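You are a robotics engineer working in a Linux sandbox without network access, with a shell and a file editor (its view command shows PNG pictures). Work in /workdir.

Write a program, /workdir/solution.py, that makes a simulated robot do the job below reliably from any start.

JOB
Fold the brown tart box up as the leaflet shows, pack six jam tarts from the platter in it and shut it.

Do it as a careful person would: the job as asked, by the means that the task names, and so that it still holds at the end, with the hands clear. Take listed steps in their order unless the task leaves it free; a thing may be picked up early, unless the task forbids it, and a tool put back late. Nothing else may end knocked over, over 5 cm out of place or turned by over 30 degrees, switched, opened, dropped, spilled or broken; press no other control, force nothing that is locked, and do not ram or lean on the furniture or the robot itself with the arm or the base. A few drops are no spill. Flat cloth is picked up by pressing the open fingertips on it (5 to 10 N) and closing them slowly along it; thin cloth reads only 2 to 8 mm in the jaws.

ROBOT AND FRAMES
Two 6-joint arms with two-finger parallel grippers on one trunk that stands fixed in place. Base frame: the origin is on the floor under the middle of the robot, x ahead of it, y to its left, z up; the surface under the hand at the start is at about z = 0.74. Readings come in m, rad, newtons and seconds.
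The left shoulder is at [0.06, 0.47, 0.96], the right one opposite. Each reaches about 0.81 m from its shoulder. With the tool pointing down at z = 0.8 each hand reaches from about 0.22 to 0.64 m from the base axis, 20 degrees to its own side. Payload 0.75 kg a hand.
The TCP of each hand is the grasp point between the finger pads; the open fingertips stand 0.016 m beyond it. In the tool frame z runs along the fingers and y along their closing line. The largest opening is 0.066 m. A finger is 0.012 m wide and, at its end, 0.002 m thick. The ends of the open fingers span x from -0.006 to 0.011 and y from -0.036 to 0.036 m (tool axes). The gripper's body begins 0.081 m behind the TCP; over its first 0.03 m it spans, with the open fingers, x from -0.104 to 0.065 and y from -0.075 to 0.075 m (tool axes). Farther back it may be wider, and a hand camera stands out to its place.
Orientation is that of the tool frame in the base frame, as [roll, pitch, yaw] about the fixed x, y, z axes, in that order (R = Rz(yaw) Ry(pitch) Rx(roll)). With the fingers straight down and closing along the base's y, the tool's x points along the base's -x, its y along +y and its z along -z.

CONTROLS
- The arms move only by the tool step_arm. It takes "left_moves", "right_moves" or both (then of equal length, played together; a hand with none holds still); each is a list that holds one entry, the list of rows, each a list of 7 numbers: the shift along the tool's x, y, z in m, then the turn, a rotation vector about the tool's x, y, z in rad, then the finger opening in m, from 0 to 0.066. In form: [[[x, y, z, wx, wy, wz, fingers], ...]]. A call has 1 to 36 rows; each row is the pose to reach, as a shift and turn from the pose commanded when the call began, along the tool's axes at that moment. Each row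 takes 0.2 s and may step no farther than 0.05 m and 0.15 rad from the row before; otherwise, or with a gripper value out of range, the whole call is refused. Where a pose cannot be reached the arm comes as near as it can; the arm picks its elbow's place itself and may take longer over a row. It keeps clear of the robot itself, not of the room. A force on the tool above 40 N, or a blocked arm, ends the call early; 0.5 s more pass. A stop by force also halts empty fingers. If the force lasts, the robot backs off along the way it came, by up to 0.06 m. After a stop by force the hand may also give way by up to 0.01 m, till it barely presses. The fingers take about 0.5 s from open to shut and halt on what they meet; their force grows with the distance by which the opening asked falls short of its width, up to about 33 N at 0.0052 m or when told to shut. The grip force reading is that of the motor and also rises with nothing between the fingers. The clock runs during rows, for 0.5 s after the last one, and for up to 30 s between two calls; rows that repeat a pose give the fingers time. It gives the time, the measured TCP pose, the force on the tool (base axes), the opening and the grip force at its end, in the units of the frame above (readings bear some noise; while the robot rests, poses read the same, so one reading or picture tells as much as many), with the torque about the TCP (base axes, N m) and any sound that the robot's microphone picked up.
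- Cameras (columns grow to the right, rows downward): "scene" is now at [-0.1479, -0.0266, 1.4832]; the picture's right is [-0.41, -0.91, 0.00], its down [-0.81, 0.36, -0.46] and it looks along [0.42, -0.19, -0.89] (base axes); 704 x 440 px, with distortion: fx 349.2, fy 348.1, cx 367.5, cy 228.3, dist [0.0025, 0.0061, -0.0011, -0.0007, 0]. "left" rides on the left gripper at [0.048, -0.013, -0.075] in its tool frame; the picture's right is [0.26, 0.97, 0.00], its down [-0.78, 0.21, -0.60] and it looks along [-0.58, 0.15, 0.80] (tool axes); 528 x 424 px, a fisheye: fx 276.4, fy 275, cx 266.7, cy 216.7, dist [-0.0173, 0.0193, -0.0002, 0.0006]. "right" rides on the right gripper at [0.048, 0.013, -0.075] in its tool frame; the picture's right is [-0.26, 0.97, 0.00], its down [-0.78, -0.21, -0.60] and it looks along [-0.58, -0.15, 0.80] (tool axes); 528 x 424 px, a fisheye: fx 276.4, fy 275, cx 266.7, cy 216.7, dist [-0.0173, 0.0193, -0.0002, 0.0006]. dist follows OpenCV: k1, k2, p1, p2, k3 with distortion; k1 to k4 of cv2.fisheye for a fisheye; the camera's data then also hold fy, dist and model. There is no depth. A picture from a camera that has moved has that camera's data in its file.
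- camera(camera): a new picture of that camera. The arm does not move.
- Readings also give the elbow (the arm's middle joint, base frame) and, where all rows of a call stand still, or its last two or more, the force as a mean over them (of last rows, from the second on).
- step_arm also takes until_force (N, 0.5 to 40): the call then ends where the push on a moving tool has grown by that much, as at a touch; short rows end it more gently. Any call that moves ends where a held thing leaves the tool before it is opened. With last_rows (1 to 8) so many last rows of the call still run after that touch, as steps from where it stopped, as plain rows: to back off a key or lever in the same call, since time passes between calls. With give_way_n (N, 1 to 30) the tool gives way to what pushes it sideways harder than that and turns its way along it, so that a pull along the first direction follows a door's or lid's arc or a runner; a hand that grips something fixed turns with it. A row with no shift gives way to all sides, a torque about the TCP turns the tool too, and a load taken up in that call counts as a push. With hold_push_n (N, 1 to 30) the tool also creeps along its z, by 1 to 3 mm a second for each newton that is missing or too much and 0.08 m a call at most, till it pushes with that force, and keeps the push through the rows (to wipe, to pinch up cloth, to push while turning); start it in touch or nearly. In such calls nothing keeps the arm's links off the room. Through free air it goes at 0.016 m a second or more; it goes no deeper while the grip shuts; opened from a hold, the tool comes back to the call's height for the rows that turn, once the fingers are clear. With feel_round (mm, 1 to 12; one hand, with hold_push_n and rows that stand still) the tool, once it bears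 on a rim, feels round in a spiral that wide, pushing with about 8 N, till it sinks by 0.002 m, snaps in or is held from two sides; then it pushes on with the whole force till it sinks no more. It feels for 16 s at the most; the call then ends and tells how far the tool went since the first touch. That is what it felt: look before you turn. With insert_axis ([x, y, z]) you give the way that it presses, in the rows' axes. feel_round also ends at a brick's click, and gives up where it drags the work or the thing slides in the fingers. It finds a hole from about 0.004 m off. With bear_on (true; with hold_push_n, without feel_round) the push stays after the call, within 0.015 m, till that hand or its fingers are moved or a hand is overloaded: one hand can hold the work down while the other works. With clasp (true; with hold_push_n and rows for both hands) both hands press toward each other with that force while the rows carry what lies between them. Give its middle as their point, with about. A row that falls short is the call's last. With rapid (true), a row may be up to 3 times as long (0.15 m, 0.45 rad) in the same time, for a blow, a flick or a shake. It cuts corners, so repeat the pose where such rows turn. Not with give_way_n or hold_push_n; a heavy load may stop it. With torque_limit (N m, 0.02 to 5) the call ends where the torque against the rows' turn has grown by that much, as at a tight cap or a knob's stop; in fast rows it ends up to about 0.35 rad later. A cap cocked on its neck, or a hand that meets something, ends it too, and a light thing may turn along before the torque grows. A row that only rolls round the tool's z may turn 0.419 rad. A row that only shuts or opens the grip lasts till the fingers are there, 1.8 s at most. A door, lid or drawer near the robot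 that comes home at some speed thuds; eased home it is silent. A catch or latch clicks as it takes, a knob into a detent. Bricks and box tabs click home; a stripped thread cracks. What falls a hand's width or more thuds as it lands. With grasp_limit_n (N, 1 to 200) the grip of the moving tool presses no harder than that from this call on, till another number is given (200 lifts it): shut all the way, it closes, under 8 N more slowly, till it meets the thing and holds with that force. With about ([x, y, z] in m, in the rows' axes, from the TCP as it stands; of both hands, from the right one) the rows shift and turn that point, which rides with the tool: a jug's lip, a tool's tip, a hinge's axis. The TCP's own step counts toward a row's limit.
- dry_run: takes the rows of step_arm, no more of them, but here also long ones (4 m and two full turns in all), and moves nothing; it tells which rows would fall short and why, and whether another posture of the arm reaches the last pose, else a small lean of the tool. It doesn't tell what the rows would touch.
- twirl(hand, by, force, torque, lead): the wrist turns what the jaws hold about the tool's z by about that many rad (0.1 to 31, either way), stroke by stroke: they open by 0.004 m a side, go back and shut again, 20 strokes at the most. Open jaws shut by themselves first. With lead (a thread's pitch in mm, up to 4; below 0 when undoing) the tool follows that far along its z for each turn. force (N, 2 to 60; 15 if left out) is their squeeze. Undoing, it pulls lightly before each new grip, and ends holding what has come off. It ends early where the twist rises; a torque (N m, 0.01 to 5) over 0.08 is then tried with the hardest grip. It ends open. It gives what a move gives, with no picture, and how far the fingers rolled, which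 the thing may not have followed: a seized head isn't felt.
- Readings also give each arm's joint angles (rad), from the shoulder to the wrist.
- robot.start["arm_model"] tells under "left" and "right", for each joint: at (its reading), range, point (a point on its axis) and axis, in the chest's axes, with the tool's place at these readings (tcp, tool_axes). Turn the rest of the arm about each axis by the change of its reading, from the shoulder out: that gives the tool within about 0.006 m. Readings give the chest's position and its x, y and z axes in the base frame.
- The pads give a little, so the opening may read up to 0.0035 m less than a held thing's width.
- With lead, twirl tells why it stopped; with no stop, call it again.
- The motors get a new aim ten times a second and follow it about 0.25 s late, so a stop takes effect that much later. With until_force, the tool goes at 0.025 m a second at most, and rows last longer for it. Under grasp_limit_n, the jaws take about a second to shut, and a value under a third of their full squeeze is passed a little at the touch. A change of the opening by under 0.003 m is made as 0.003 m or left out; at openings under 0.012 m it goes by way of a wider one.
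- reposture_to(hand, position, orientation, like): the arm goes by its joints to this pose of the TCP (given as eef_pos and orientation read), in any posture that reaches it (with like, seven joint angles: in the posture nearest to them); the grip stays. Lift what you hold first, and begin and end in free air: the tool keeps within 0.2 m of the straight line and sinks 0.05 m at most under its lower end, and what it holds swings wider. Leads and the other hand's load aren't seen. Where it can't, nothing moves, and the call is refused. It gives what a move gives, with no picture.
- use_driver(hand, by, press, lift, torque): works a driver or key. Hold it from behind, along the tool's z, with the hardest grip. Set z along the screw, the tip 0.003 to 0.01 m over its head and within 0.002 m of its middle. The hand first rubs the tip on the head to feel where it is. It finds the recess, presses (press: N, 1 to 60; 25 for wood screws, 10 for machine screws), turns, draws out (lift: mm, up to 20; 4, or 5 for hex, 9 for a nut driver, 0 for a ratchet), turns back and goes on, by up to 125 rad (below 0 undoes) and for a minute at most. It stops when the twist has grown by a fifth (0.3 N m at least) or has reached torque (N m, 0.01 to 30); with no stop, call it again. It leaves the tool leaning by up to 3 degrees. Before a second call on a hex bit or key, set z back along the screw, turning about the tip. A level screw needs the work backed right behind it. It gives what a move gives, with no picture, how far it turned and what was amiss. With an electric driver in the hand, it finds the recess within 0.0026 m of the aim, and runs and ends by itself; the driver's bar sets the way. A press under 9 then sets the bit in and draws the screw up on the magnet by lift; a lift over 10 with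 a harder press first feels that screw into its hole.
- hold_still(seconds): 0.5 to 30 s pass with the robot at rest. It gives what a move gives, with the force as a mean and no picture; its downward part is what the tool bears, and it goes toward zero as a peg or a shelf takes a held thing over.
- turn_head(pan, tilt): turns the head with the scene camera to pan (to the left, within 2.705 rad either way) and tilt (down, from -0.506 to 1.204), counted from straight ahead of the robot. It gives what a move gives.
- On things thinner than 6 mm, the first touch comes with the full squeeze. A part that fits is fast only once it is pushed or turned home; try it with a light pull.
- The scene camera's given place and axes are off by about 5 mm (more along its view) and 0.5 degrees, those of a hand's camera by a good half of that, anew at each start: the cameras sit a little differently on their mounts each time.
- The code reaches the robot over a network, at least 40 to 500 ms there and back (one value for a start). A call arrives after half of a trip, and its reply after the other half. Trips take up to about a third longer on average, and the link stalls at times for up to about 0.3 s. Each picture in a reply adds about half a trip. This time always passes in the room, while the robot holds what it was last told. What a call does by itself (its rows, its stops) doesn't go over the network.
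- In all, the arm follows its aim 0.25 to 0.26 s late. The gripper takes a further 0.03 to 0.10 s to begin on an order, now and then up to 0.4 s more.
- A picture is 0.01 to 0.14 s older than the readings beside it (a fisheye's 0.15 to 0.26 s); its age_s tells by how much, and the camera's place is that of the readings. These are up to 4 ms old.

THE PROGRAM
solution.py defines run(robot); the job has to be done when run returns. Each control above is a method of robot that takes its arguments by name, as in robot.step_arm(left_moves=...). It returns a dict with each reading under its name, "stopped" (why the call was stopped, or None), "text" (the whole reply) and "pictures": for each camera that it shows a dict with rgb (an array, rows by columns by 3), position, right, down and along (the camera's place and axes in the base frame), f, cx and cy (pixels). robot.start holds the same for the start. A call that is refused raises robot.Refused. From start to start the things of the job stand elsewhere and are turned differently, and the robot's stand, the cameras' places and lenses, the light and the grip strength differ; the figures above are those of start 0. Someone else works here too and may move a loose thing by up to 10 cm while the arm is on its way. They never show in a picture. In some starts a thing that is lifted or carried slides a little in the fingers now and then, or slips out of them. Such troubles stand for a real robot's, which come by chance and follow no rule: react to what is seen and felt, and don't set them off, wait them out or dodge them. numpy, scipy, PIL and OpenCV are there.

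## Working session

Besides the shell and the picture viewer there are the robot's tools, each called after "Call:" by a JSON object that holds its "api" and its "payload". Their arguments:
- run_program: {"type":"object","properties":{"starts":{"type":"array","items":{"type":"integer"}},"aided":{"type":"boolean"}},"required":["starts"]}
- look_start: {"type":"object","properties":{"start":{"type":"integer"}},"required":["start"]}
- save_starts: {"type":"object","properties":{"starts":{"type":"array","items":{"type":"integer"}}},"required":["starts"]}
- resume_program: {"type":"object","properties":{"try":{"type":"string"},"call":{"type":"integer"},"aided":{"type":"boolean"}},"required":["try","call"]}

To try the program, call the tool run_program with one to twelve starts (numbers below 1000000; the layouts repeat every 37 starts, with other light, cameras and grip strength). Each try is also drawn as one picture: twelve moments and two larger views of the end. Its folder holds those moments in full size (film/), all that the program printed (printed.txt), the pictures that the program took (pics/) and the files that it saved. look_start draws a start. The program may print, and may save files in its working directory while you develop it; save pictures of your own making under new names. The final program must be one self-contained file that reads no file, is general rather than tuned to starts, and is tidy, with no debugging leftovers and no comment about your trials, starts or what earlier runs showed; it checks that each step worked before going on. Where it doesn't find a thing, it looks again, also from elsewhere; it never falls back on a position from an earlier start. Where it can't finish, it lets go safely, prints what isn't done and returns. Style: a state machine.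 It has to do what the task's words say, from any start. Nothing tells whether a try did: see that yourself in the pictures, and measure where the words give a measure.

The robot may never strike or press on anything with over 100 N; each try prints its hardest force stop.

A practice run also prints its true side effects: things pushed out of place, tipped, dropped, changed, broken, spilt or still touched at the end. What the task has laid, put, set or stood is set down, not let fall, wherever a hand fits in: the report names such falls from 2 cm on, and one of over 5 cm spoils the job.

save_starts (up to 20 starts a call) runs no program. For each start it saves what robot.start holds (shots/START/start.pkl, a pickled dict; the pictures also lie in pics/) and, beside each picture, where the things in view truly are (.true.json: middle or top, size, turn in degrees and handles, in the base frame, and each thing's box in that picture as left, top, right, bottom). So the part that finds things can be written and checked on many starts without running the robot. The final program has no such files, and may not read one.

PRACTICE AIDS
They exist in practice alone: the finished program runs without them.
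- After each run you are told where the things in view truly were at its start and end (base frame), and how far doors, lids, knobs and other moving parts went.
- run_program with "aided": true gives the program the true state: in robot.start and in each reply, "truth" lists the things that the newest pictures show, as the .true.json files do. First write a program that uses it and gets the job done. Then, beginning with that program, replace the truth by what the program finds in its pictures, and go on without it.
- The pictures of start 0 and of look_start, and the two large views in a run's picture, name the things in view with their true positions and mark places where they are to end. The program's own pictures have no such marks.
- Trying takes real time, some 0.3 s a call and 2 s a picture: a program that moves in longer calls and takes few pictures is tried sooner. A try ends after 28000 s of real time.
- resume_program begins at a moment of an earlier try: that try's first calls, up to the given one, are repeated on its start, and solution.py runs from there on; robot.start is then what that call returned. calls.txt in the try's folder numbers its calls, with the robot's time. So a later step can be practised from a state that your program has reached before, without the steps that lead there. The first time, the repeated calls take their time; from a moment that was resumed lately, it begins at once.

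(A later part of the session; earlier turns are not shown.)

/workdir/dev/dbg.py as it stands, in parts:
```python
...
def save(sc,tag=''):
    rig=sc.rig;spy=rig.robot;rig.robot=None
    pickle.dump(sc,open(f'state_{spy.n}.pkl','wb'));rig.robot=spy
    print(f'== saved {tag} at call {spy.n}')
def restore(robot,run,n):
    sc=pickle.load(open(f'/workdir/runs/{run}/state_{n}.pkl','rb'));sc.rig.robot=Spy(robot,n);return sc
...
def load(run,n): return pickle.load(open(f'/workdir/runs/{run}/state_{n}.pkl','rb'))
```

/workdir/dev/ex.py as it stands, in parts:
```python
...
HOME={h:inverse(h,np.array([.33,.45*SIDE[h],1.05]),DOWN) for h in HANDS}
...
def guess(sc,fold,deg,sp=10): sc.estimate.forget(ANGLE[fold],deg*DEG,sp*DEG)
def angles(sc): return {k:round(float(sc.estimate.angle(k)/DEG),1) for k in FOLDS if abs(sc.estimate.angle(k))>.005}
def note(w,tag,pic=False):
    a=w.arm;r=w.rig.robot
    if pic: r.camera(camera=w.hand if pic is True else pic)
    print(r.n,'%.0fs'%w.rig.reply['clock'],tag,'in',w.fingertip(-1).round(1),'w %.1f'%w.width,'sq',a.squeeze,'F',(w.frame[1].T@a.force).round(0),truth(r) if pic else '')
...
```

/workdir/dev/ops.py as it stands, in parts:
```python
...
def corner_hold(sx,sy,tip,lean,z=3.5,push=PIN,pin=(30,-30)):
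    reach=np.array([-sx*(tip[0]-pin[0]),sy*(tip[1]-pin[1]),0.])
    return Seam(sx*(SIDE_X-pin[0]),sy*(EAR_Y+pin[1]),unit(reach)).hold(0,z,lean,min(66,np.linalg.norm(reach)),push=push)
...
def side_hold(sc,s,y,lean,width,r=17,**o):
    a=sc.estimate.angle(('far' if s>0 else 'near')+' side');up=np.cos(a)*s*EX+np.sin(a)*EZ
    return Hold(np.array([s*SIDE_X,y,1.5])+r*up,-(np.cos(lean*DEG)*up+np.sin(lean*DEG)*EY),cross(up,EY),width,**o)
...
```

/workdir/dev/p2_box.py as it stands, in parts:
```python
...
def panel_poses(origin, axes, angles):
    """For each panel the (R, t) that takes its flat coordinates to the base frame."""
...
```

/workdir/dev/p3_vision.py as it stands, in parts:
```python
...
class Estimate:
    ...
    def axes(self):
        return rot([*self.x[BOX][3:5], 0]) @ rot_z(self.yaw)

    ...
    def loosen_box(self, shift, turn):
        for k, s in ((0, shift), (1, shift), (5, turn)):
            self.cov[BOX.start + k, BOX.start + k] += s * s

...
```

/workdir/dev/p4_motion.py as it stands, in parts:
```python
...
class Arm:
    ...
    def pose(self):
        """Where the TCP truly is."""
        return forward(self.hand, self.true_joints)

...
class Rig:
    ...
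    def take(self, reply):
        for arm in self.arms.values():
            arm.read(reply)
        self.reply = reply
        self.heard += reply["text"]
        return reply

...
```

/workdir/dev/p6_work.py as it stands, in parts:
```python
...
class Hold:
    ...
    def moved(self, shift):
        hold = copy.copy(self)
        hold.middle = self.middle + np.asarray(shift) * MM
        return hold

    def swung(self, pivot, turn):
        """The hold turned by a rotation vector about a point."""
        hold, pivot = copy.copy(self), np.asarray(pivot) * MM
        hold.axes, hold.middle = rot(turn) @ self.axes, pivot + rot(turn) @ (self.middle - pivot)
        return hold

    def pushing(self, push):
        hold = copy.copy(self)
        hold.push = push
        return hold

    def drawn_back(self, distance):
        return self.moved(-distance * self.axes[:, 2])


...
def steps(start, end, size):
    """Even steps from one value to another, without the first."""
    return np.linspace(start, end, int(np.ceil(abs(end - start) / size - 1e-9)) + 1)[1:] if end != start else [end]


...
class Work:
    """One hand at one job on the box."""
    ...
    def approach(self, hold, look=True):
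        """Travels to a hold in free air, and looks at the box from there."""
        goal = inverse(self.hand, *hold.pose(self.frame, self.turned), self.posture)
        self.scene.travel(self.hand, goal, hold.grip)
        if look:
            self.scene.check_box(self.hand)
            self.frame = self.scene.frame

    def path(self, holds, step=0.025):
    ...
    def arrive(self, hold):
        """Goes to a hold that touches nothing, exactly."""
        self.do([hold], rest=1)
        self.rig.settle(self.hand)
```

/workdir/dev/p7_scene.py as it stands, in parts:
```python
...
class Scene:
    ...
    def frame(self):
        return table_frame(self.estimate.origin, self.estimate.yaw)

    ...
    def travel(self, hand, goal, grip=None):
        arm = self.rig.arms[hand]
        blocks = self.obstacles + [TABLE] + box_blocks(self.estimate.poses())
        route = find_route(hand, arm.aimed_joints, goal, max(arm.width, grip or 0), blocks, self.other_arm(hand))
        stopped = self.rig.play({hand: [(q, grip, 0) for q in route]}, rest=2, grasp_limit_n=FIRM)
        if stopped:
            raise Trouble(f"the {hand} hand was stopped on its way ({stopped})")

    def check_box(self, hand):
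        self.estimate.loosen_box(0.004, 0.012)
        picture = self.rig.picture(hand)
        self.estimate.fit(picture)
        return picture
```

View /workdir/start0/pics/000_scene.png

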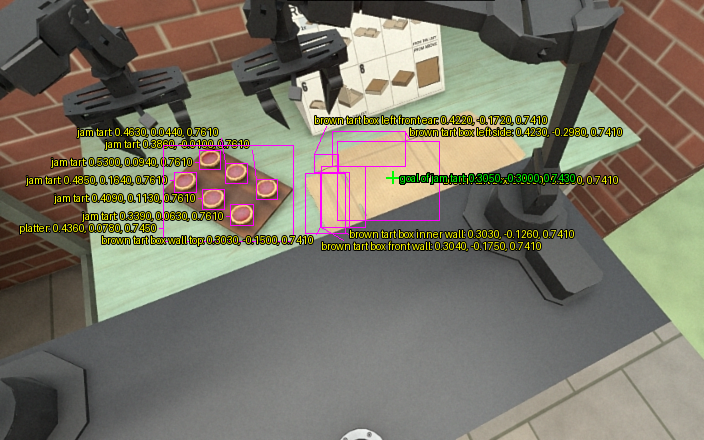

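View /workdir/runs/081_start3/film.png

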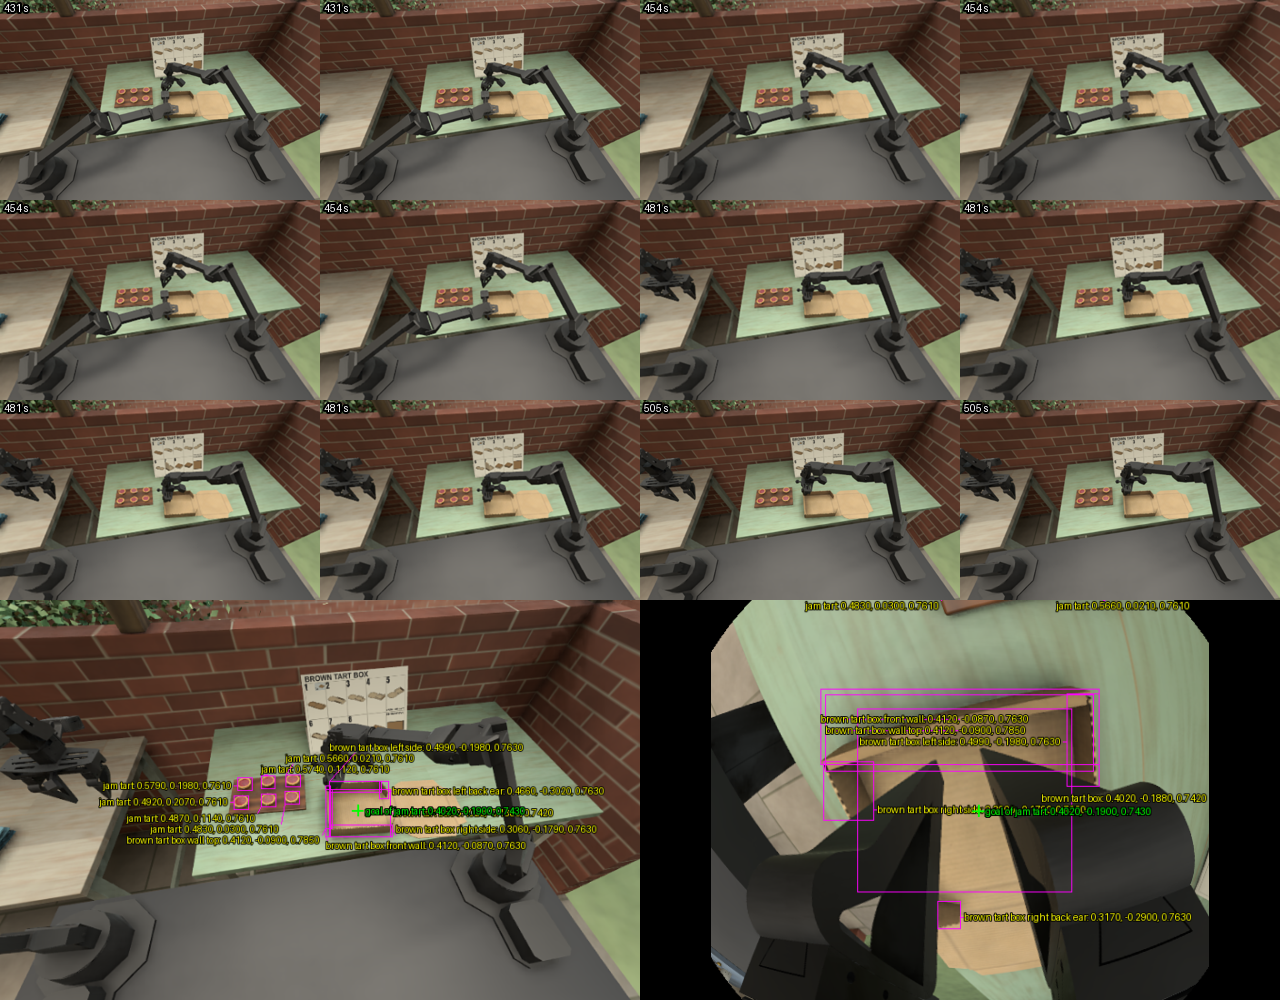

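```bash
cd /workdir; ls -d runs/* | head -20; ls runs/00[1-6]*/ runs/00[1-6]*/pics | head -80
```

```text
runs/003_start8
runs/004_start6
runs/005_start6
runs/006_start6
runs/007_start1
runs/007_start8
runs/008_start1
runs/009_start1
runs/009_start25
runs/010_start2
runs/011_start2
runs/012_start2
runs/013_start2
runs/014_start2
runs/015_start2
runs/016_start2
runs/017_start2
runs/018_start2
runs/019_start2
runs/020_start2
runs/003_start8/:
pics

runs/003_start8/pics:
000_left.json
000_left.png
000_right.json
000_right.png
000_scene.json
000_scene.png

runs/004_start6/:
calls.txt
film
film.png
pics
printed.txt
solution.py

runs/004_start6/pics:
000_left.json
000_left.png
000_right.json
000_right.png
000_scene.json
000_scene.png
002_right.json
002_right.png
003_scene.json
003_scene.png
005_right.json
005_right.png
007_scene.json
007_scene.png

runs/005_start6/:
calls.txt
film
film.png
pics
printed.txt
solution.py

runs/005_start6/pics:
000_left.json
000_left.png
000_right.json
000_right.png
000_scene.json
000_scene.png
003_right.json
003_right.png
006_right.json
006_right.png
008_right.json
008_right.png
010_right.json
010_right.png
013_right.json
013_right.png
015_right.json
015_right.png
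017_right.json
017_right.png
020_right.json
020_right.png
022_right.json
022_right.png
025_right.json
025_right.png

runs/006_start6/:
calls.txt
film
film.png
pics
printed.txt
solution.py

runs/006_start6/pics:
```

```bash
cd /workdir
cat > dev/ops2.py <<'E'
from ops import *
WALL_Y=(FRONT_Y+FRONT_Y-6.8)/2
def front_hold(x,z,width,side=0,**o):
    return Hold((x,WALL_Y,z),rot(side*DEG*EY)@-EZ,EY,width,**o)
def tip_up(sc,most=85):
    op=front_hold(0,22,34);shut=front_hold(0,22,9.8,grip=0)
    def at(a): return shut.swung((0,BACK_Y,1.5),a*DEG*EX).moved(min(2,a/5)*EZ)
    w=Work(sc,'right',[op.drawn_back(70),op,at(most/2),at(most)])
    w.approach(op.drawn_back(70));w.do([op]+[shut]*4,rest=1);note(w,'grip',True)
    w.do([at(a) for a in steps(0,most/2,5)],rest=1);note(w,'half','scene')
    w.do([at(a) for a in steps(most/2,most,5)],rest=1);note(w,'most','scene')
    w.do([at(a) for a in steps(most,0,6)],rest=1);note(w,'down','scene')
    w.do([op]*3+[op.drawn_back(70)],rest=2)
    guess(sc,'back',40,10);guess(sc,'lid',0,5);sc.estimate.loosen_box(.008,.03);sc.check_box('scene')
def on_panel(name,angles,point,along,closing,width,**o):
    r,t=panel_poses(HALF_CARD*EZ,np.eye(3),{k:v*DEG for k,v in angles.items()})[name]
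    return Hold(t/MM+r@point,r@along,r@closing,width,**o)
def wing_hold(s,back,lid,angle,lean,width,out=0,r=27,depth=12,**o):
    name=('far' if s>0 else 'near')+' wing'
    along=np.array([-s*np.sin(lean*DEG),np.cos(lean*DEG),0])
    return on_panel(name,{'back':back,'lid':lid,name:angle},np.array([s*(WING_X+r),-322+depth,0])-out*along,along,EZ,width,**o)
E
cat > solution.py <<'E'
import sys;sys.path.insert(0,'/workdir/dev')
from ops2 import *
def run(robot):
    sc=restore(robot,'081_start3',327);r=sc.rig.robot;e=sc.estimate
    for n in ('front','top','inner'): guess(sc,n,90,.5)
    tip_up(sc)
    sc.travel('right',HOME['right'],OPEN);sc.check_box('scene');sc.check_box('right');save(sc)
E
cd dev; python - <<'E'
from ops2 import *
sc=load('081_start3',327)
op=front_hold(0,22,34)
at=lambda a: op.swung((0,BACK_Y,1.5),a*DEG*EX)
why('right',[op.drawn_back(70),op,at(40),at(85)],sc.frame,sc.obstacles+[TABLE])
for s in (1,-1):
    for b in (35,55):
        print(s,b);why('right',[wing_hold(s,b,0,0,33,25,50)]+[wing_hold(s,b,0,a,33,25) for a in (0,30,60,90,120,150)],sc.frame,sc.obstacles+[TABLE])
why('left',[front_hold(-40,90,34,15),front_hold(-40,22,34,15)],sc.frame,sc.obstacles+[TABLE])
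why('left',[front_hold(-40,90,34,-15),front_hold(-40,22,34,-15)],sc.frame,sc.obstacles+[TABLE])
E
```

```text
right 1 reach 0.528 q4 0.71..1.51 margin [2.23 0.41 0.88 1.54 0.68 2.03] gaps [161.66  45.74  22.  ] 
right 1 reach 0.528 q4 -1.51..-0.71 margin [ 2.23  0.41  0.88 -0.09  0.32 -1.11] gaps [161.66  45.74  22.  ] 
right -1 reach 0.523 q4 0.69..1.51 margin [ 2.22  0.42  0.85  1.54  0.68 -1.13] gaps [110.23  46.    22.  ] 
right -1 reach 0.523 q4 -1.51..-0.69 margin [ 2.22  0.42  0.85 -0.09  0.32  2.01] gaps [110.23  46.    22.  ] 
1 35
right 1 reach 0.601 q4 0.69..2.28 margin [ 2.72  0.01  0.14  1.79 -0.09 -0.55] gaps [106.86 437.6   95.27] 
right 1 reach 0.601 q4 -2.28..-0.69 margin [ 2.72  0.01  0.14  0.31 -0.45  0.17] gaps [106.86 437.6   95.27] 
right -1 reach 0.595 q4 0.70..2.24 margin [ 2.71  0.08  0.27  1.81 -0.05  0.23] gaps [116.36 437.6   95.68] 
right -1 reach 0.595 q4 -2.24..-0.70 margin [ 2.71  0.08  0.27  0.3  -0.41 -0.55] gaps [116.36 437.6   95.68] 
1 55
right 1 reach 0.600 q4 0.48..2.25 margin [ 2.86  0.21  0.18  2.44 -0.06  0.47] gaps [135.19 370.57 161.02] 
right 1 reach 0.600 q4 -2.25..-0.48 margin [ 2.86  0.21  0.18 -0.08 -0.42 -0.09] gaps [135.19 370.57 161.02] 
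right -1 reach 0.594 q4 0.50..2.21 margin [ 2.89  0.27  0.29  2.46 -0.02 -0.05] gaps [143.94 395.36 161.02] 
right -1 reach 0.594 q4 -2.21..-0.50 margin [ 2.89  0.27  0.29 -0.08 -0.38  0.44] gaps [143.94 395.36 161.02] 
-1 35
right 1 reach 0.360 q4 0.82..1.49 margin [1.76 0.95 0.2  1.84 0.7  1.07] gaps [ -2.98 446.66  95.68] 
right 1 reach 0.360 q4 -1.49..-0.82 margin [ 1.76  0.95  0.2   0.31  0.34 -2.07] gaps [ -2.98 446.66  95.68] 
right -1 reach 0.365 q4 0.81..1.49 margin [ 1.73  0.93  0.18  1.84  0.7  -2.08] gaps [ -4.01 441.15  95.27] 
right -1 reach 0.365 q4 -1.49..-0.81 margin [1.73 0.93 0.18 0.32 0.34 1.06] gaps [ -4.01 441.15  95.27] 
-1 55
right 1 reach 0.378 q4 0.56..1.53 margin [2.37 0.8  0.2  2.06 0.66 0.55] gaps [ 76.33 403.43 161.02] 
right 1 reach 0.378 q4 -1.53..-0.56 margin [ 2.37  0.8   0.2  -0.16  0.3  -2.59] gaps [ 76.33 403.43 161.02] 
right -1 reach 0.383 q4 0.55..1.53 margin [ 2.34  0.75  0.18  2.07  0.66 -2.6 ] gaps [ 75.74 373.41 161.02] 
right -1 reach 0.383 q4 -1.53..-0.55 margin [ 2.34  0.75  0.18 -0.18  0.3   0.54] gaps [ 75.74 373.41 161.02] 
left 1 reach 0.678 q4 1.75..1.85 margin [ 2.06 -0.14 -0.1   2.84  0.34  2.11] gaps [82.17 62.61 19.71] 
left 1 reach 0.678 q4 -1.85..-1.75 margin [ 2.06 -0.14 -0.1   0.12 -0.02  0.82] gaps [82.17 62.61 19.71] 
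left -1 reach 0.673 q4 1.75..1.85 margin [ 2.06 -0.14 -0.1   2.84  0.34  0.83] gaps [82.68 57.69 19.57] 
left -1 reach 0.673 q4 -1.85..-1.75 margin [ 2.06 -0.14 -0.1   0.12 -0.02  2.1 ] gaps [82.68 57.69 19.57] 
left 1 reach 0.615 q4 1.46..1.57 margin [ 1.92 -0.14 -0.1   2.82  0.62  2.  ] gaps [82.94 67.63 20.59] 
left 1 reach 0.615 q4 -1.57..-1.46 margin [ 1.92 -0.14 -0.1   0.13  0.26  0.93] gaps [82.94 67.63 20.59] 
left -1 reach 0.611 q4 1.45..1.57 margin [ 1.91 -0.13 -0.1   2.82  0.62  0.94] gaps [39.14 71.28 20.67] 
left -1 reach 0.611 q4 -1.57..-1.45 margin [ 1.91 -0.13 -0.1   0.13  0.26  1.99] gaps [39.14 71.28 20.67] 
```

Call:
{"api": "resume_program", "payload": {"try": "081_start3", "call": 327, "aided": true}}

```text
start 3: the program ran to its end; ended at 531 s after 15 calls; force stops 0; side effects: none; picture: runs/082_start3/film.png
truly, at the start (base frame, m): brown tart box middle [0.439, -0.214, 0.742], turned 173.0 degrees; jam tart middle [0.573, 0.11, 0.761], turned 18.0 degrees; brown tart box inside top [0.438, -0.215, 0.743], turned 173.0 degrees; jam tart middle [0.577, 0.196, 0.761], turned 42.0 degrees; jam tart middle [0.566, 0.018, 0.761], turned 32.0 degrees; jam tart middle [0.491, 0.204, 0.761], turned 78.0 degrees; jam tart middle [0.486, 0.11, 0.761], turned 1.0 degrees; jam tart middle [0.483, 0.027, 0.761], turned 43.0 degrees; brown tart box front wall middle [0.454, -0.091, 0.742], turned to -0.1 degrees (shut 90.0, open 0.0); brown tart box right front ear middle [0.338, -0.074, 0.742], turned to 0.0 degrees (shut 90.0, open 0.0); brown tart box wall top middle [0.458, -0.067, 0.742], turned to -0.0 degrees (shut 90.0, open 0.0); brown tart box right side middle [0.321, -0.198, 0.742], turned to 0.0 degrees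 (shut 90.0, open 0.0); brown tart box inner wall middle [0.461, -0.042, 0.742], turned to -0.0 degrees (shut 90.0, open 0.0); brown tart box left front ear middle [0.572, -0.104, 0.742], turned to 0.0 degrees (shut 90.0, open 0.0); brown tart box left side middle [0.556, -0.229, 0.742], turned to 0.0 degrees (shut 90.0, open 0.0); platter middle [0.529, 0.111, 0.745], turned -3.0 degrees
truly, at the end (base frame, m): brown tart box middle [0.403, -0.182, 0.742], turned 175.0 degrees; jam tart middle [0.574, 0.112, 0.761], turned 18.0 degrees; brown tart box inside top [0.403, -0.184, 0.743], turned 175.0 degrees; jam tart middle [0.579, 0.198, 0.761], turned 41.0 degrees; jam tart middle [0.566, 0.021, 0.761], turned 31.0 degrees; jam tart middle [0.492, 0.207, 0.761], turned 77.0 degrees; jam tart middle [0.487, 0.114, 0.761], turned 1.0 degrees; jam tart middle [0.483, 0.03, 0.761], turned 43.0 degrees; brown tart box lid flap middle [0.371, -0.521, 0.819], turned to 0.2 degrees (shut 90.0, open 0.0); brown tart box right lid wing middle [0.272, -0.408, 0.778], turned to 0.2 degrees (shut 90.0, open 0.0); brown tart box lid middle [0.381, -0.416, 0.777], turned to 21.9 degrees (shut 90.0, open 0.0); brown tart box left lid wing middle [0.489, -0.429, 0.779], turned to 0.5 degrees (shut 90.0, open 0.0); brown tart box right back ear middle [0.315, -0.284, 0.766], turned to 62.1 degrees (shut 90.0, open 0.0); brown tart box back wall middle [0.391, -0.305, 0.742], turned to -0.1 degrees (shut 90.0, open 0.0); brown tart box left back ear middle [0.469, -0.297, 0.766], turned to 68.1 degrees (shut 90.0, open 0.0); brown tart box right side middle [0.304, -0.173, 0.763], turned to 81.8 degrees (shut 90.0, open 0.0)
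truly, parts that move: brown tart box front wall turns from 90 (shut) to 0 (open) degrees: -0.1 at the start, -0.1 to 90.7 on the way, 53.6 at the end; brown tart box right front ear turns from 90 (shut) to 0 (open) degrees: 0 at the start, 0 to 90.1 on the way, 81.3 at the end; brown tart box wall top turns from 90 (shut) to 0 (open) degrees: -0 at the start, -0 to 91.4 on the way, 46.4 at the end; brown tart box right side turns from 90 (shut) to 0 (open) degrees: 0 at the start, 0 to 89.3 on the way, 81.8 at the end; brown tart box inner wall turns from 90 (shut) to 0 (open) degrees: -0 at the start, -0 to 111.3 on the way, 64.4 at the end; brown tart box left front ear turns from 90 (shut) to 0 (open) degrees: 0 at the start, 0 to 90 on the way, 89.5 at the end; brown tart box left side turns from 90 (shut) to 0 (open) degrees: 0 at the start, 0 to 89.3 on the way, 81.8 at the end; brown tart box right back ear turns from 90 (shut) to 0 (open) degrees: 61.8 at the start, 61.8 to 62.8 on the way, 62.1 at the end
   look 329 0.72 [ 403.8  -183.35] -5.0 {'front': 90.0, 'top': 90.0, 'inner': 90.0, 'far side': 88.1, 'far front ear': 90.0, 'far back ear': 66.8, 'near side': 88.2, 'near front ear': 90.0, 'near back ear': 61.9} | top=89.9 inner=89.2 front=89.3 near front ear=89.5 far side=89.3 near side=89.3 far back ear=68.2 near back ear=61.8 box=[0.402, -0.188] -5.0 tilt 0
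331 512s grip in [-0.6 92.4 20.3] w 8.5 sq 33.5 F [-1. -2.  2.] top=89.6 inner=91.1 front=89.4 near front ear=89.5 far side=89.3 near side=89.3 far back ear=68.2 near back ear=61.8 box=[0.402, -0.189] -5.0 tilt 0
333 515s half in [  0.6  28.7 152.6] w 9.0 sq 33.7 F [2. 2. 0.] top=89.6 inner=91.1 front=90.6 near front ear=90.0 far side=89.3 near side=89.1 far back ear=68.2 near back ear=62.1 box=[0.401, -0.224] -5.0 tilt 36
335 518s most in [  0.8 -94.1 229.5] w 14.0 sq 32.5 F [-5.  5. 38.] inner=91.1 top=89.5 front=90.7 near front ear=90.1 far side=89.3 near side=88.9 far back ear=68.1 near back ear=62.8 box=[0.394, -0.295] -4.0 tilt 72
337 523s down in [-0.5 94.4 22.4] w 8.0 sq 32.8 F [-1. -4.  1.] top=68.7 inner=111.3 front=90.0 near front ear=89.6 far side=88.7 near side=88.1 far back ear=68.1 near back ear=62.2 box=[0.402, -0.187] -5.0 tilt 1
   look 339 0.73 [ 406.51 -179.91] -5.8 {'front': 90.0, 'top': 90.0, 'inner': 90.0, 'lid': 21.7, 'far side': 88.0, 'far front ear': 90.0, 'far back ear': 66.6, 'near side': 88.2, 'near front ear': 90.0, 'near back ear': 61.9} | inner=64.4 top=46.4 front=53.6 near front ear=81.3 far side=81.8 near side=81.8 far back ear=68.1 near back ear=62.1 box=[0.403, -0.182] -5.0 tilt 0
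   look 341 0.79 [ 406.07 -180.01] -5.7 {'front': 90.0, 'top': 90.0, 'inner': 90.0, 'back': -1.0, 'lid': 23.0, 'far side': 88.1, 'far front ear': 90.0, 'far back ear': 66.6, 'near side': 88.2, 'near front ear': 90.0, 'near back ear': 61.9} | lid=21.9 far wing=0.5 near back ear=62.1 far back ear=68.1 near side=81.8 box=[0.403, -0.182] -5.0 tilt 0
   look 342 0.80 [ 404.98 -181.26] -5.3 {'front': 89.8, 'top': 90.3, 'inner': 90.4, 'lid': 22.2, 'far side': 87.9, 'far front ear': 90.0, 'far back ear': 66.6, 'near side': 87.9, 'near front ear': 90.0, 'near back ear': 61.9} | lid=21.9 far wing=0.5 near back ear=62.1 far back ear=68.1 near side=81.8 box=[0.403, -0.182] -5.0 tilt 0
== saved  at call 342
```

```bash
cd /workdir
cat >> dev/ops2.py <<'E'
def sweep2(sc,sx,sy,pin,path,back,rest):
    n=('far' if sx>0 else 'near')+(' front ear' if sy>0 else ' back ear')
    def H(s,**o): return corner_hold(sx,sy,*s,pin=pin,**o)
    w=Work(sc,'right',[H(path[0],z=80)]+[H(s) for s in path[::2]+path[-1:]])
    w.approach(H(path[0],z=80,push=0));w.arrive(H(path[0],z=8,push=0));note(w,'in',True)
    w.do([H(path[0],z=4,push=0),H(path[0])]+[H(s) for s in path],rest=2);note(w,'end',True)
    w.do([H(s) for s in back]+[H(back[-1],push=PIN/2),H(back[-1],z=6,push=0),H(back[-1],z=80,push=0)],rest=1)
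    guess(sc,n,rest,8);sc.estimate.loosen_box(.005,.02);sc.check_box('right')
def tip2(sc,s,most,y=50,lean=10):
    shut=side_hold(sc,s,y,lean,3,grip=0);op=side_hold(sc,s,y,lean,24)
    def at(a): return shut.swung((0,BACK_Y,1.5),a*DEG*EX).moved(min(2,a/5)*EZ)
    w=Work(sc,'right',[op.drawn_back(70),op,at(most/2),at(most)])
    w.approach(op.drawn_back(70));w.do([op]+[shut]*4,rest=1);note(w,'grip',True)
    w.do([at(a) for a in steps(0,most/2,5)],rest=1);note(w,'half','scene')
    w.do([at(a) for a in steps(most/2,most,5)],rest=1);note(w,'most','scene')
    w.do([at(a) for a in steps(most,0,6)],rest=1);note(w,'down','scene')
    w.do([op]*3+[op.drawn_back(70)],rest=2)
    guess(sc,'back',38,10);guess(sc,'lid',0,6);sc.estimate.loosen_box(.008,.03);sc.check_box('scene')
E
cat > solution.py <<'E'
import sys;sys.path.insert(0,'/workdir/dev')
from ops2 import *
def run(robot):
    sc=restore(robot,'081_start3',327);r=sc.rig.robot;e=sc.estimate
    for n in ('front','top','inner'): guess(sc,n,90,.5)
    path=[((14,22),0),((24,16),0),((30,6),0),((33,-6),1),((33,-18),1),((30,-28),2),((28,-34),2),((25,-39),2)]
    back=[((30,-28),2),((33,-12),1),((31,4),0),((27,16),0)]
    for s in (1,-1): sweep2(sc,s,-1,(20,-42),path,back,83)
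    save(sc)
    tip2(sc,1,85)
    sc.travel('right',HOME['right'],OPEN);sc.check_box('scene');sc.check_box('right');save(sc)
E
```

```text
(no output)
```

Call:
{"api": "resume_program", "payload": {"try": "081_start3", "call": 327, "aided": true}}

```text
start 3: the program crashed; ended at 543 s after 24 calls; force stops 0; side effects: none; picture: runs/083_start3/film.png
truly, at the start (base frame, m): brown tart box middle [0.439, -0.214, 0.742], turned 173.0 degrees; jam tart middle [0.573, 0.11, 0.761], turned 18.0 degrees; brown tart box inside top [0.438, -0.215, 0.743], turned 173.0 degrees; jam tart middle [0.577, 0.196, 0.761], turned 42.0 degrees; jam tart middle [0.566, 0.018, 0.761], turned 32.0 degrees; jam tart middle [0.491, 0.204, 0.761], turned 78.0 degrees; jam tart middle [0.486, 0.11, 0.761], turned 1.0 degrees; jam tart middle [0.483, 0.027, 0.761], turned 43.0 degrees; brown tart box front wall middle [0.454, -0.091, 0.742], turned to -0.1 degrees (shut 90.0, open 0.0); brown tart box right front ear middle [0.338, -0.074, 0.742], turned to 0.0 degrees (shut 90.0, open 0.0); brown tart box wall top middle [0.458, -0.067, 0.742], turned to -0.0 degrees (shut 90.0, open 0.0); brown tart box right side middle [0.321, -0.198, 0.742], turned to 0.0 degrees (shut 90.0, open 0.0); brown tart box inner wall middle [0.461, -0.042, 0.742], turned to -0.0 degrees (shut 90.0, open 0.0); brown tart box left front ear middle [0.572, -0.104, 0.742], turned to 0.0 degrees (shut 90.0, open 0.0); brown tart box left side middle [0.556, -0.229, 0.742], turned to 0.0 degrees (shut 90.0, open 0.0); platter middle [0.529, 0.111, 0.745], turned -3.0 degrees
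truly, at the end (base frame, m): brown tart box middle [0.423, -0.169, 0.741], turned 168.0 degrees; jam tart middle [0.574, 0.112, 0.761], turned 18.0 degrees; brown tart box inside top [0.423, -0.171, 0.743], turned 168.0 degrees; jam tart middle [0.579, 0.198, 0.761], turned 41.0 degrees; jam tart middle [0.566, 0.021, 0.761], turned 31.0 degrees; jam tart middle [0.492, 0.207, 0.761], turned 77.0 degrees; jam tart middle [0.487, 0.114, 0.761], turned 1.0 degrees; jam tart middle [0.483, 0.03, 0.761], turned 43.0 degrees; brown tart box right back ear middle [0.33, -0.256, 0.763], turned to 76.1 degrees (shut 90.0, open 0.0); brown tart box right side middle [0.329, -0.149, 0.763], turned to 89.0 degrees (shut 90.0, open 0.0); brown tart box back wall middle [0.398, -0.29, 0.742], turned to 0.0 degrees (shut 90.0, open 0.0); brown tart box left back ear middle [0.473, -0.286, 0.763], turned to 76.5 degrees (shut 90.0, open 0.0); brown tart box right lid wing middle [0.267, -0.385, 0.742], turned to 0.1 degrees (shut 90.0, open 0.0); brown tart box lid middle [0.374, -0.405, 0.741], turned to -0.0 degrees (shut 90.0, open 0.0); brown tart box left side middle [0.518, -0.189, 0.763], turned to 89.0 degrees (shut 90.0, open 0.0); brown tart box right front ear middle [0.376, -0.058, 0.763], turned to 89.5 degrees (shut 90.0, open 0.0)
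truly, parts that move: brown tart box front wall turns from 90 (shut) to 0 (open) degrees: -0.1 at the start, -0.1 to 89.3 on the way, 89.3 at the end; brown tart box right front ear turns from 90 (shut) to 0 (open) degrees: 0 at the start, 0 to 89.5 on the way, 89.5 at the end; brown tart box wall top turns from 90 (shut) to 0 (open) degrees: -0 at the start, -0 to 89.9 on the way, 89.8 at the end; brown tart box right side turns from 90 (shut) to 0 (open) degrees: 0 at the start, 0 to 89.3 on the way, 89 at the end; brown tart box inner wall turns from 90 (shut) to 0 (open) degrees: -0 at the start, -0 to 89.3 on the way, 89.3 at the end; brown tart box left front ear turns from 90 (shut) to 0 (open) degrees: 0 at the start, 0 to 89.5 on the way, 89.5 at the end; brown tart box left side turns from 90 (shut) to 0 (open) degrees: 0 at the start, 0 to 89.3 on the way, 89 at the end; brown tart box left back ear turns from 90 (shut) to 0 (open) degrees: 68.2 at the start, 68.2 to 138.8 on the way, 76.5 at the end
r back ear=68.2 far side=89.3 near back ear=61.8 far front ear=89.5 top=89.9 box=[0.402, -0.188] -5.0 tilt 0
335 516s in in [ 79.3 -55.5   8.3] w 64.0 sq 0.2 F [-0. -1.  2.] far back ear=68.2 far side=89.3 far front ear=89.5 inner=89.2 near side=89.3 box=[0.405, -0.188] -6.0 tilt 0
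337 520s end in [ 72.6 -57.2   2.9] w 6.0 sq 0.1 F [-5. -3. 19.] far back ear=138.8 far side=88.9 near back ear=61.8 near side=89.3 top=89.9 front=89.3 box=[0.419, -0.183] -14.0 tilt 0
   look 339 0.76 [ 429.96 -175.29] -12.7 {'front': 90.1, 'top': 89.8, 'inner': 89.7, 'far side': 89.1, 'far front ear': 90.0, 'far back ear': 75.9, 'near side': 88.6, 'near front ear': 90.0, 'near back ear': 61.8} | far back ear=76.8 far side=89.0 near back ear=61.8 near side=89.3 far front ear=89.5 box=[0.428, -0.176] -13.0 tilt 0
   look 341 0.66 [ 431.38 -173.89] -13.2 {'front': 90.1, 'top': 89.8, 'inner': 89.8, 'far side': 88.9, 'far front ear': 90.0, 'far back ear': 76.1, 'near side': 88.8, 'near front ear': 90.0, 'near back ear': 61.8} | near back ear=61.8 near side=89.3 far back ear=76.8 near front ear=89.5 far side=89.0 box=[0.428, -0.176] -13.0 tilt 0
347 533s in in [-75.9 -55.6   7.9] w 64.5 sq 0.1 F [-2. -2.  0.] near back ear=61.8 near side=89.3 far back ear=76.8 far side=89.0 inner=89.2 box=[0.428, -0.176] -13.0 tilt 0
349 538s end in [-69.9 -65.7   3.3] w 5.5 sq 0.0 F [ 2. -5. 20.] near back ear=140.9 near side=89.0 far back ear=76.7 near front ear=89.5 inner=89.3 top=89.8 far side=89.0 box=[0.427, -0.179] -12.0 tilt 0
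   look 351 0.66 [ 426.91 -166.54] -12.1 {'front': 90.1, 'top': 89.8, 'inner': 89.7, 'far side': 88.8, 'far front ear': 90.0, 'far back ear': 76.1, 'near side': 88.8, 'near front ear': 90.0, 'near back ear': 83.0} | near back ear=76.1 near side=89.0 far back ear=76.5 far side=89.0 near front ear=89.5 box=[0.423, -0.169] -12.0 tilt 0
== saved  at call 351
Traceback (most recent call last):
  File "solution.py", line 10, in run
    tip2(sc,1,85)
    ~~~~^^^^^^^^^
  File "/workdir/dev/ops2.py", line 33, in tip2
    w=Work(sc,'right',[op.drawn_back(70),op,at(most/2),at(most)])
  File "/workdir/dev/p6_work.py", line 103, in __init__
    raise Trouble(f"the {hand} hand can't work where the box stands")
lib.Trouble: the right hand can't work where the box stands
```

```bash
cd /workdir; cat > solution.py <<'E'
import sys;sys.path.insert(0,'/workdir/dev')
from ops2 import *
def run(robot):
    sc=restore(robot,'083_start3',351);r=sc.rig.robot;e=sc.estimate
    s=-1;y=-30;lean=20
    shut=side_hold(sc,s,y,lean,3,grip=0);op=side_hold(sc,s,y,lean,24)
    def at(a): return shut.swung((0,BACK_Y,1.5),a*DEG*EX).pushing(22*min(1,a/25))
    w=Work(sc,'right',[op.drawn_back(70),op,at(40),at(80)])
    w.approach(op.drawn_back(70));w.do([op]+[shut]*4,rest=1);note(w,'grip',True)
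    w.do([at(a) for a in steps(0,35,5)],rest=1);note(w,'35',True)
    for k in range(3): sc.rig.take(r.hold_still(seconds=6));note(w,'wait',True)
    w.do([at(a) for a in steps(35,80,5)],rest=1);note(w,'80',True)
    sc.rig.take(r.hold_still(seconds=6));note(w,'wait',True)
    w.do([at(a) for a in steps(80,0,6)],rest=1);note(w,'down','scene')
    w.do([op]*3+[op.drawn_back(70)],rest=2)
    guess(sc,'back',15,15);guess(sc,'lid',15,15);sc.estimate.loosen_box(.008,.03)
    sc.travel('right',HOME['right'],OPEN);sc.check_box('scene');sc.check_box('right');save(sc)
E
cd dev; python - <<'E'
from ops2 import *
sc=load('083_start3',351)
for s in (1,-1):
  for y,lean in ((50,10),(-30,20)):
    op=side_hold(sc,s,y,lean,24)
    at=lambda a: op.swung((0,BACK_Y,1.5),a*DEG*EX)
    print(s,y);why('right',[op.drawn_back(70),op,at(40),at(85)],sc.frame,sc.obstacles+[TABLE])
E
```

```text
1 50
right 1 reach 0.627 q4 0.85..1.84 margin [ 2.39 -0.14 -0.1   1.55  0.35  0.64] gaps [82.61 71.73 17.18] 
right 1 reach 0.627 q4 -1.84..-0.85 margin [ 2.39 -0.14 -0.1  -1.59 -0.01  0.63] gaps [82.61 71.73 17.18] 
right -1 reach 0.621 q4 0.85..1.85 margin [ 2.39 -0.09 -0.1   1.55  0.34  0.63] gaps [89.62 70.65 17.28] 
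right -1 reach 0.621 q4 -1.85..-0.85 margin [ 2.39 -0.09 -0.1  -1.59 -0.02  0.61] gaps [89.62 70.65 17.28] 
1 -30
right 1 reach 0.601 q4 0.79..1.82 margin [2.42 0.08 0.16 1.62 0.37 0.57] gaps [116.1   62.94  16.41] 
right 1 reach 0.601 q4 -1.82..-0.79 margin [ 2.42  0.08  0.16 -1.52  0.01  0.63] gaps [116.1   62.94  16.41] 
right -1 reach 0.595 q4 0.78..1.77 margin [2.43 0.15 0.27 1.62 0.42 0.63] gaps [125.21 114.51  13.27] 
right -1 reach 0.595 q4 -1.77..-0.78 margin [ 2.43  0.15  0.27 -1.52  0.06  0.55] gaps [125.21 114.51  13.27] 
-1 50
right 1 reach 0.521 q4 0.44..1.34 margin [2.07 0.45 0.45 1.21 0.85 0.19] gaps [57.66 79.29 17.28] 
right 1 reach 0.521 q4 -1.34..-0.44 margin [ 2.07  0.45  0.45 -1.93  0.49  0.26] gaps [57.66 79.29 17.28] 
right -1 reach 0.513 q4 0.44..1.32 margin [2.08 0.47 0.45 1.2  0.87 0.26] gaps [56.54 84.01 17.28] 
right -1 reach 0.513 q4 -1.32..-0.44 margin [ 2.08  0.47  0.45 -1.94  0.51  0.15] gaps [56.54 84.01 17.28] 
-1 -30
right 1 reach 0.490 q4 0.38..1.39 margin [ 2.1   0.54  0.48  1.15  0.8  -0.  ] gaps [23.32 77.53 16.42] 
right 1 reach 0.490 q4 -1.39..-0.38 margin [ 2.1   0.54  0.48 -1.99  0.44  0.24] gaps [23.32 77.53 16.42] 
right -1 reach 0.483 q4 0.37..1.37 margin [2.1  0.56 0.48 1.15 0.82 0.25] gaps [ 23.19 115.35  13.27] 
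right -1 reach 0.483 q4 -1.37..-0.37 margin [ 2.1   0.56  0.48 -2.    0.46 -0.04] gaps [ 23.19 115.35  13.27] 
```

Call:
{"api": "resume_program", "payload": {"try": "083_start3", "call": 351, "aided": true}}

```text
start 3: the program ran to its end; ended at 595 s after 22 calls; force stops 0; side effects: none; picture: runs/084_start3/film.png
truly, at the start (base frame, m): brown tart box middle [0.439, -0.214, 0.742], turned 173.0 degrees; jam tart middle [0.573, 0.11, 0.761], turned 18.0 degrees; brown tart box inside top [0.438, -0.215, 0.743], turned 173.0 degrees; jam tart middle [0.577, 0.196, 0.761], turned 42.0 degrees; jam tart middle [0.566, 0.018, 0.761], turned 32.0 degrees; jam tart middle [0.491, 0.204, 0.761], turned 78.0 degrees; jam tart middle [0.486, 0.11, 0.761], turned 1.0 degrees; jam tart middle [0.483, 0.027, 0.761], turned 43.0 degrees; brown tart box front wall middle [0.454, -0.091, 0.742], turned to -0.1 degrees (shut 90.0, open 0.0); brown tart box right front ear middle [0.338, -0.074, 0.742], turned to 0.0 degrees (shut 90.0, open 0.0); brown tart box wall top middle [0.458, -0.067, 0.742], turned to -0.0 degrees (shut 90.0, open 0.0); brown tart box right side middle [0.321, -0.198, 0.742], turned to 0.0 degrees (shut 90.0, open 0.0); brown tart box inner wall middle [0.461, -0.042, 0.742], turned to -0.0 degrees (shut 90.0, open 0.0); brown tart box left front ear middle [0.572, -0.104, 0.742], turned to 0.0 degrees (shut 90.0, open 0.0); brown tart box left side middle [0.556, -0.229, 0.742], turned to 0.0 degrees (shut 90.0, open 0.0); platter middle [0.529, 0.111, 0.745], turned -3.0 degrees
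truly, at the end (base frame, m): brown tart box middle [0.426, -0.169, 0.741], turned 168.0 degrees; jam tart middle [0.574, 0.112, 0.761], turned 18.0 degrees; brown tart box inside top [0.426, -0.171, 0.743], turned 168.0 degrees; jam tart middle [0.579, 0.198, 0.761], turned 41.0 degrees; jam tart middle [0.566, 0.021, 0.761], turned 31.0 degrees; jam tart middle [0.492, 0.207, 0.761], turned 77.0 degrees; jam tart middle [0.487, 0.114, 0.761], turned 1.0 degrees; jam tart middle [0.483, 0.03, 0.761], turned 43.0 degrees; brown tart box lid flap middle [0.35, -0.516, 0.745], turned to 0.0 degrees (shut 90.0, open 0.0); brown tart box lid middle [0.374, -0.405, 0.744], turned to -1.7 degrees (shut 90.0, open 0.0); brown tart box right lid wing middle [0.267, -0.384, 0.744], turned to 0.1 degrees (shut 90.0, open 0.0); brown tart box left lid wing middle [0.48, -0.431, 0.744], turned to 0.6 degrees (shut 90.0, open 0.0); brown tart box right back ear middle [0.332, -0.255, 0.763], turned to 75.9 degrees (shut 90.0, open 0.0); brown tart box back wall middle [0.399, -0.29, 0.742], turned to 2.1 degrees (shut 90.0, open 0.0); brown tart box left back ear middle [0.475, -0.286, 0.763], turned to 76.5 degrees (shut 90.0, open 0.0); brown tart box right side middle [0.331, -0.148, 0.763], turned to 89.3 degrees (shut 90.0, open 0.0)
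truly, parts that move: brown tart box front wall turns from 90 (shut) to 0 (open) degrees: -0.1 at the start, -0.1 to 89.3 on the way, 89.3 at the end; brown tart box right front ear turns from 90 (shut) to 0 (open) degrees: 0 at the start, 0 to 89.5 on the way, 89.5 at the end; brown tart box wall top turns from 90 (shut) to 0 (open) degrees: -0 at the start, -0 to 89.9 on the way, 89.6 at the end; brown tart box right side turns from 90 (shut) to 0 (open) degrees: 0 at the start, 0 to 89.5 on the way, 89.3 at the end; brown tart box inner wall turns from 90 (shut) to 0 (open) degrees: -0 at the start, -0 to 89.4 on the way, 89.4 at the end; brown tart box left front ear turns from 90 (shut) to 0 (open) degrees: 0 at the start, 0 to 0 on the way, 0 at the end; brown tart box left side turns from 90 (shut) to 0 (open) degrees: 0 at the start, 0 to 89.3 on the way, 89 at the end; brown tart box left back ear turns from 90 (shut) to 0 (open) degrees: 68.2 at the start, 68.2 to 138.8 on the way, 76.5 at the end
er': 89.7, 'far side': 88.8, 'far front ear': 90.0, 'far back ear': 76.1, 'near side': 88.8, 'near front ear': 90.0, 'near back ear': 83.0} | near side=89.0 near back ear=76.1 top=89.7 front=89.3 far side=89.0 far back ear=76.5 box=[0.423, -0.169] -12.0 tilt 0
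355 550s grip in [-95.5 -30.9  19.3] w 1.8 sq 33.6 F [-0.  2.  5.] near side=89.0 top=89.7 front=89.3 far back ear=76.5 far side=89.0 box=[0.424, -0.169] -12.0 tilt 0
357 553s 35 in [-102.   -57.3   46.7] w 2.0 sq 33.0 F [2. 4. 2.] near side=89.0 back=15.4 top=89.7 front=89.3 far back ear=76.5 far side=89.0 lid=5.2 box=[0.413, -0.189] -11.0 tilt 21
359 560s wait in [-102.3  -58.4   46.5] w 2.0 sq 32.5 F [1. 3. 0.] near side=89.0 back=15.1 top=89.7 front=89.3 far back ear=76.5 far side=89.0 lid=5.2 box=[0.412, -0.19] -11.0 tilt 20
361 567s wait in [-102.1  -58.9   46.3] w 2.0 sq 32.4 F [ 1.  2. -0.] near side=89.1 back=14.7 top=89.7 front=89.3 far back ear=76.5 far side=89.0 lid=5.4 box=[0.412, -0.191] -11.0 tilt 20
363 574s wait in [-102.   -59.4   46.3] w 2.0 sq 33.1 F [0. 2. 0.] near side=89.1 back=14.4 top=89.7 front=89.3 far back ear=76.5 far side=89.0 lid=5.6 box=[0.412, -0.191] -11.0 tilt 20
365 577s 80 in [ -98.2 -108.9   66.6] w 2.0 sq 32.9 F [1. 2. 3.] near side=88.9 back=17.0 near front ear=89.5 inner=89.4 top=89.6 front=89.3 far back ear=76.9 box=[0.406, -0.242] -12.0 tilt 32
367 584s wait in [ -99.3 -109.5   66.2] w 2.0 sq 33.0 F [1. 1. 2.] near side=89.0 back=17.2 near front ear=89.5 inner=89.4 top=89.6 front=89.3 far back ear=77.2 box=[0.405, -0.242] -12.0 tilt 32
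369 588s down in [-94.1 -29.7  20.5] w 1.8 sq 32.9 F [-1. -5.  4.] near side=89.4 near front ear=89.5 back=2.8 inner=89.4 top=89.6 front=89.3 far back ear=76.5 far side=89.0 box=[0.426, -0.169] -12.0 tilt 1
   look 372 0.80 [ 426.4  -164.32] -12.4 {'front': 89.9, 'top': 89.8, 'inner': 89.7, 'back': 6.8, 'lid': -6.4, 'far side': 88.7, 'far front ear': 90.0, 'far back ear': 76.1, 'near side': 88.8, 'near front ear': 90.0, 'near back ear': 83.0} | lid=-1.7 far wing=0.6 back=2.1 far back ear=76.5 near side=89.3 far side=89.0 box=[0.426, -0.169] -12.0 tilt 0
   look 373 0.84 [ 428.07 -168.86] -12.1 {'front': 89.9, 'top': 89.7, 'inner': 89.7, 'back': 4.6, 'lid': -4.1, 'far side': 88.8, 'far front ear': 86.0, 'far back ear': 76.1, 'near side': 88.5, 'near front ear': 88.1, 'near back ear': 76.4} | lid=-1.7 far wing=0.6 near back ear=75.9 back=2.1 far back ear=76.5 near side=89.3 box=[0.426, -0.169] -12.0 tilt 0
== saved  at call 373
```

```bash
cd /workdir/runs; grep -l "pitch(" */solution.py | tr '\n' ' '; for r in $(grep -l "pitch(" */solution.py | xargs -n1 dirname); do echo == $r; grep "pitch(" $r/solution.py; grep -E " (grip|half|most) in " $r/printed.txt | grep tilt | head -4 | cut -c1-260; done
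```

```text
051_start3/solution.py 052_start3/solution.py == 051_start3
    pitch(sc,1,1,60);save(sc)
== 052_start3
    pitch(sc,-1,1,60,lean=-6);save(sc)
172 264s grip in [-101.1   76.5   18.4] w 1.8 sq 33.6 F [-1. -2.  2.] near front ear=66.6 near side=69.8 far front ear=67.2 near back ear=62.0 far side=75.8 box=[0.408, -0.249] -6.0 tilt 0
174 266s half in [-98.7  84.7  28.1] w 2.0 sq 33.0 F [ 1. -3.  6.] near front ear=66.6 near side=69.7 front=24.0 far front ear=67.2 near back ear=62.0 far side=75.8 box=[0.411, -0.242] -7.0 tilt 24
176 269s most in [-98.5 100.   33.6] w 2.0 sq 33.1 F [-3. -8. 11.] near front ear=73.8 near side=70.3 front=54.0 far front ear=74.5 near back ear=62.0 far side=71.3 box=[0.415, -0.209] -7.0 tilt 54
```

```bash
cd /workdir; cat >> dev/ops2.py <<'E'
def pitch2(sc,s,end,most,push=16,lean=-15,y=76,r=17):
    y=end*y;piv=(0,FRONT_Y if end>0 else BACK_Y,1.5)
    shut=side_hold(sc,s,y,end*lean,3,r,grip=0);op=side_hold(sc,s,y,end*lean,24,r)
    def at(a): return shut.swung(piv,-end*a*DEG*EX).pushing(push*min(1,a/15))
    w=Work(sc,'right',[op.drawn_back(70),op,at(most/2),at(most)])
    w.approach(op.drawn_back(70));w.do([op]+[shut]*4,rest=1);note(w,'grip',True)
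    w.do([at(a) for a in steps(0,most/3,5)],rest=1);note(w,'third',True)
    w.do([at(a) for a in steps(most/3,most*2/3,5)],rest=1);note(w,'2/3',True)
    w.do([at(a) for a in steps(most*2/3,most,5)],rest=1);note(w,'most',True)
    w.do([at(a) for a in steps(most,0,6)],rest=1);note(w,'down',True)
    w.do([op]*3+[op.drawn_back(70)],rest=2)
    guess(sc,'front' if end>0 else 'back',25 if end>0 else 42,10);sc.estimate.loosen_box(.008,.03);sc.check_box('right')
E
cat > solution.py <<'E'
import sys;sys.path.insert(0,'/workdir/dev')
from ops2 import *
def run(robot):
    sc=restore(robot,'062_start3',200);r=sc.rig.robot;e=sc.estimate
    path=[((6,20),4),((18,16),5),((27,6),6),((31,-7),7),((31,-18),8),((29,-27),9),((26,-33),10),((23,-38),11)]
    back=[((29,-27),9),((32,-12),7),((30,4),6),((24,16),5)]
    for s in (1,-1): sweep2(sc,s,-1,(18,-42),path,back,76)
    save(sc)
    pitch2(sc,-1,-1,92,lean=-28)
    sc.travel('right',HOME['right'],OPEN);sc.check_box('scene');sc.check_box('right');save(sc)
E
cd dev; python - <<'E'
from ops2 import *
sc=load('062_start3',200);print(angles(sc),sc.frame[0],sc.estimate.yaw/DEG,[a.pose[0] for a in sc.rig.arms.values()])
for s in (1,-1):
    op=side_hold(sc,s,-76,28,24)
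    at=lambda a: op.swung((0,BACK_Y,1.5),a*DEG*EX)
    print(s,op.axes[:,2]);why('right',[op.drawn_back(70),op,at(45),at(92)],sc.frame,sc.obstacles+[TABLE])
E
```

```text
{'front': 15.8, 'top': 1.3, 'inner': 66.5, 'far side': 70.3, 'far front ear': 66.8, 'far back ear': 66.9, 'near side': 70.0, 'near front ear': 65.4, 'near back ear': 62.0} [ 0.41 -0.2   0.74] -5.379369113828798 [array([0.4 , 0.01, 0.87]), array([ 0.33, -0.45,  1.05])]
1 [-0.3  -0.47 -0.83]
right 1 reach 0.625 q4 1.22..2.17 margin [ 2.52 -0.15 -0.1   2.02  0.02  0.61] gaps [81.33 97.37 10.17] 
right 1 reach 0.625 q4 -2.17..-1.22 margin [ 2.52 -0.15 -0.1  -1.12 -0.34  0.96] gaps [81.33 97.37 10.17] 
right -1 reach 0.622 q4 1.22..2.17 margin [ 2.53 -0.1  -0.1   2.03  0.02  0.97] gaps [ 89.32 157.29 -31.76] 
right -1 reach 0.622 q4 -2.17..-1.22 margin [ 2.53 -0.1  -0.1  -1.12 -0.34  0.6 ] gaps [ 89.32 157.29 -31.76] 
-1 [ 0.3  -0.47 -0.83]
right 1 reach 0.391 q4 -1.24..1.21 margin [1.91 0.53 0.32 1.26 0.59 1.82] gaps [ -5.91 150.82  10.07] 
right 1 reach 0.391 q4 -1.21..1.24 margin [ 1.91  0.53  0.32  0.4   0.62 -0.36] gaps [ -5.91 150.82  10.07] 
right -1 reach 0.384 q4 0.05..1.25 margin [ 1.92  0.48  0.32 -1.18  0.94 -0.07] gaps [ -7.09 200.71 -31.76] 
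right -1 reach 0.384 q4 -1.25..-0.05 margin [1.92 0.48 0.32 0.4  0.58 0.04] gaps [ -7.09 200.71 -31.76] 
```

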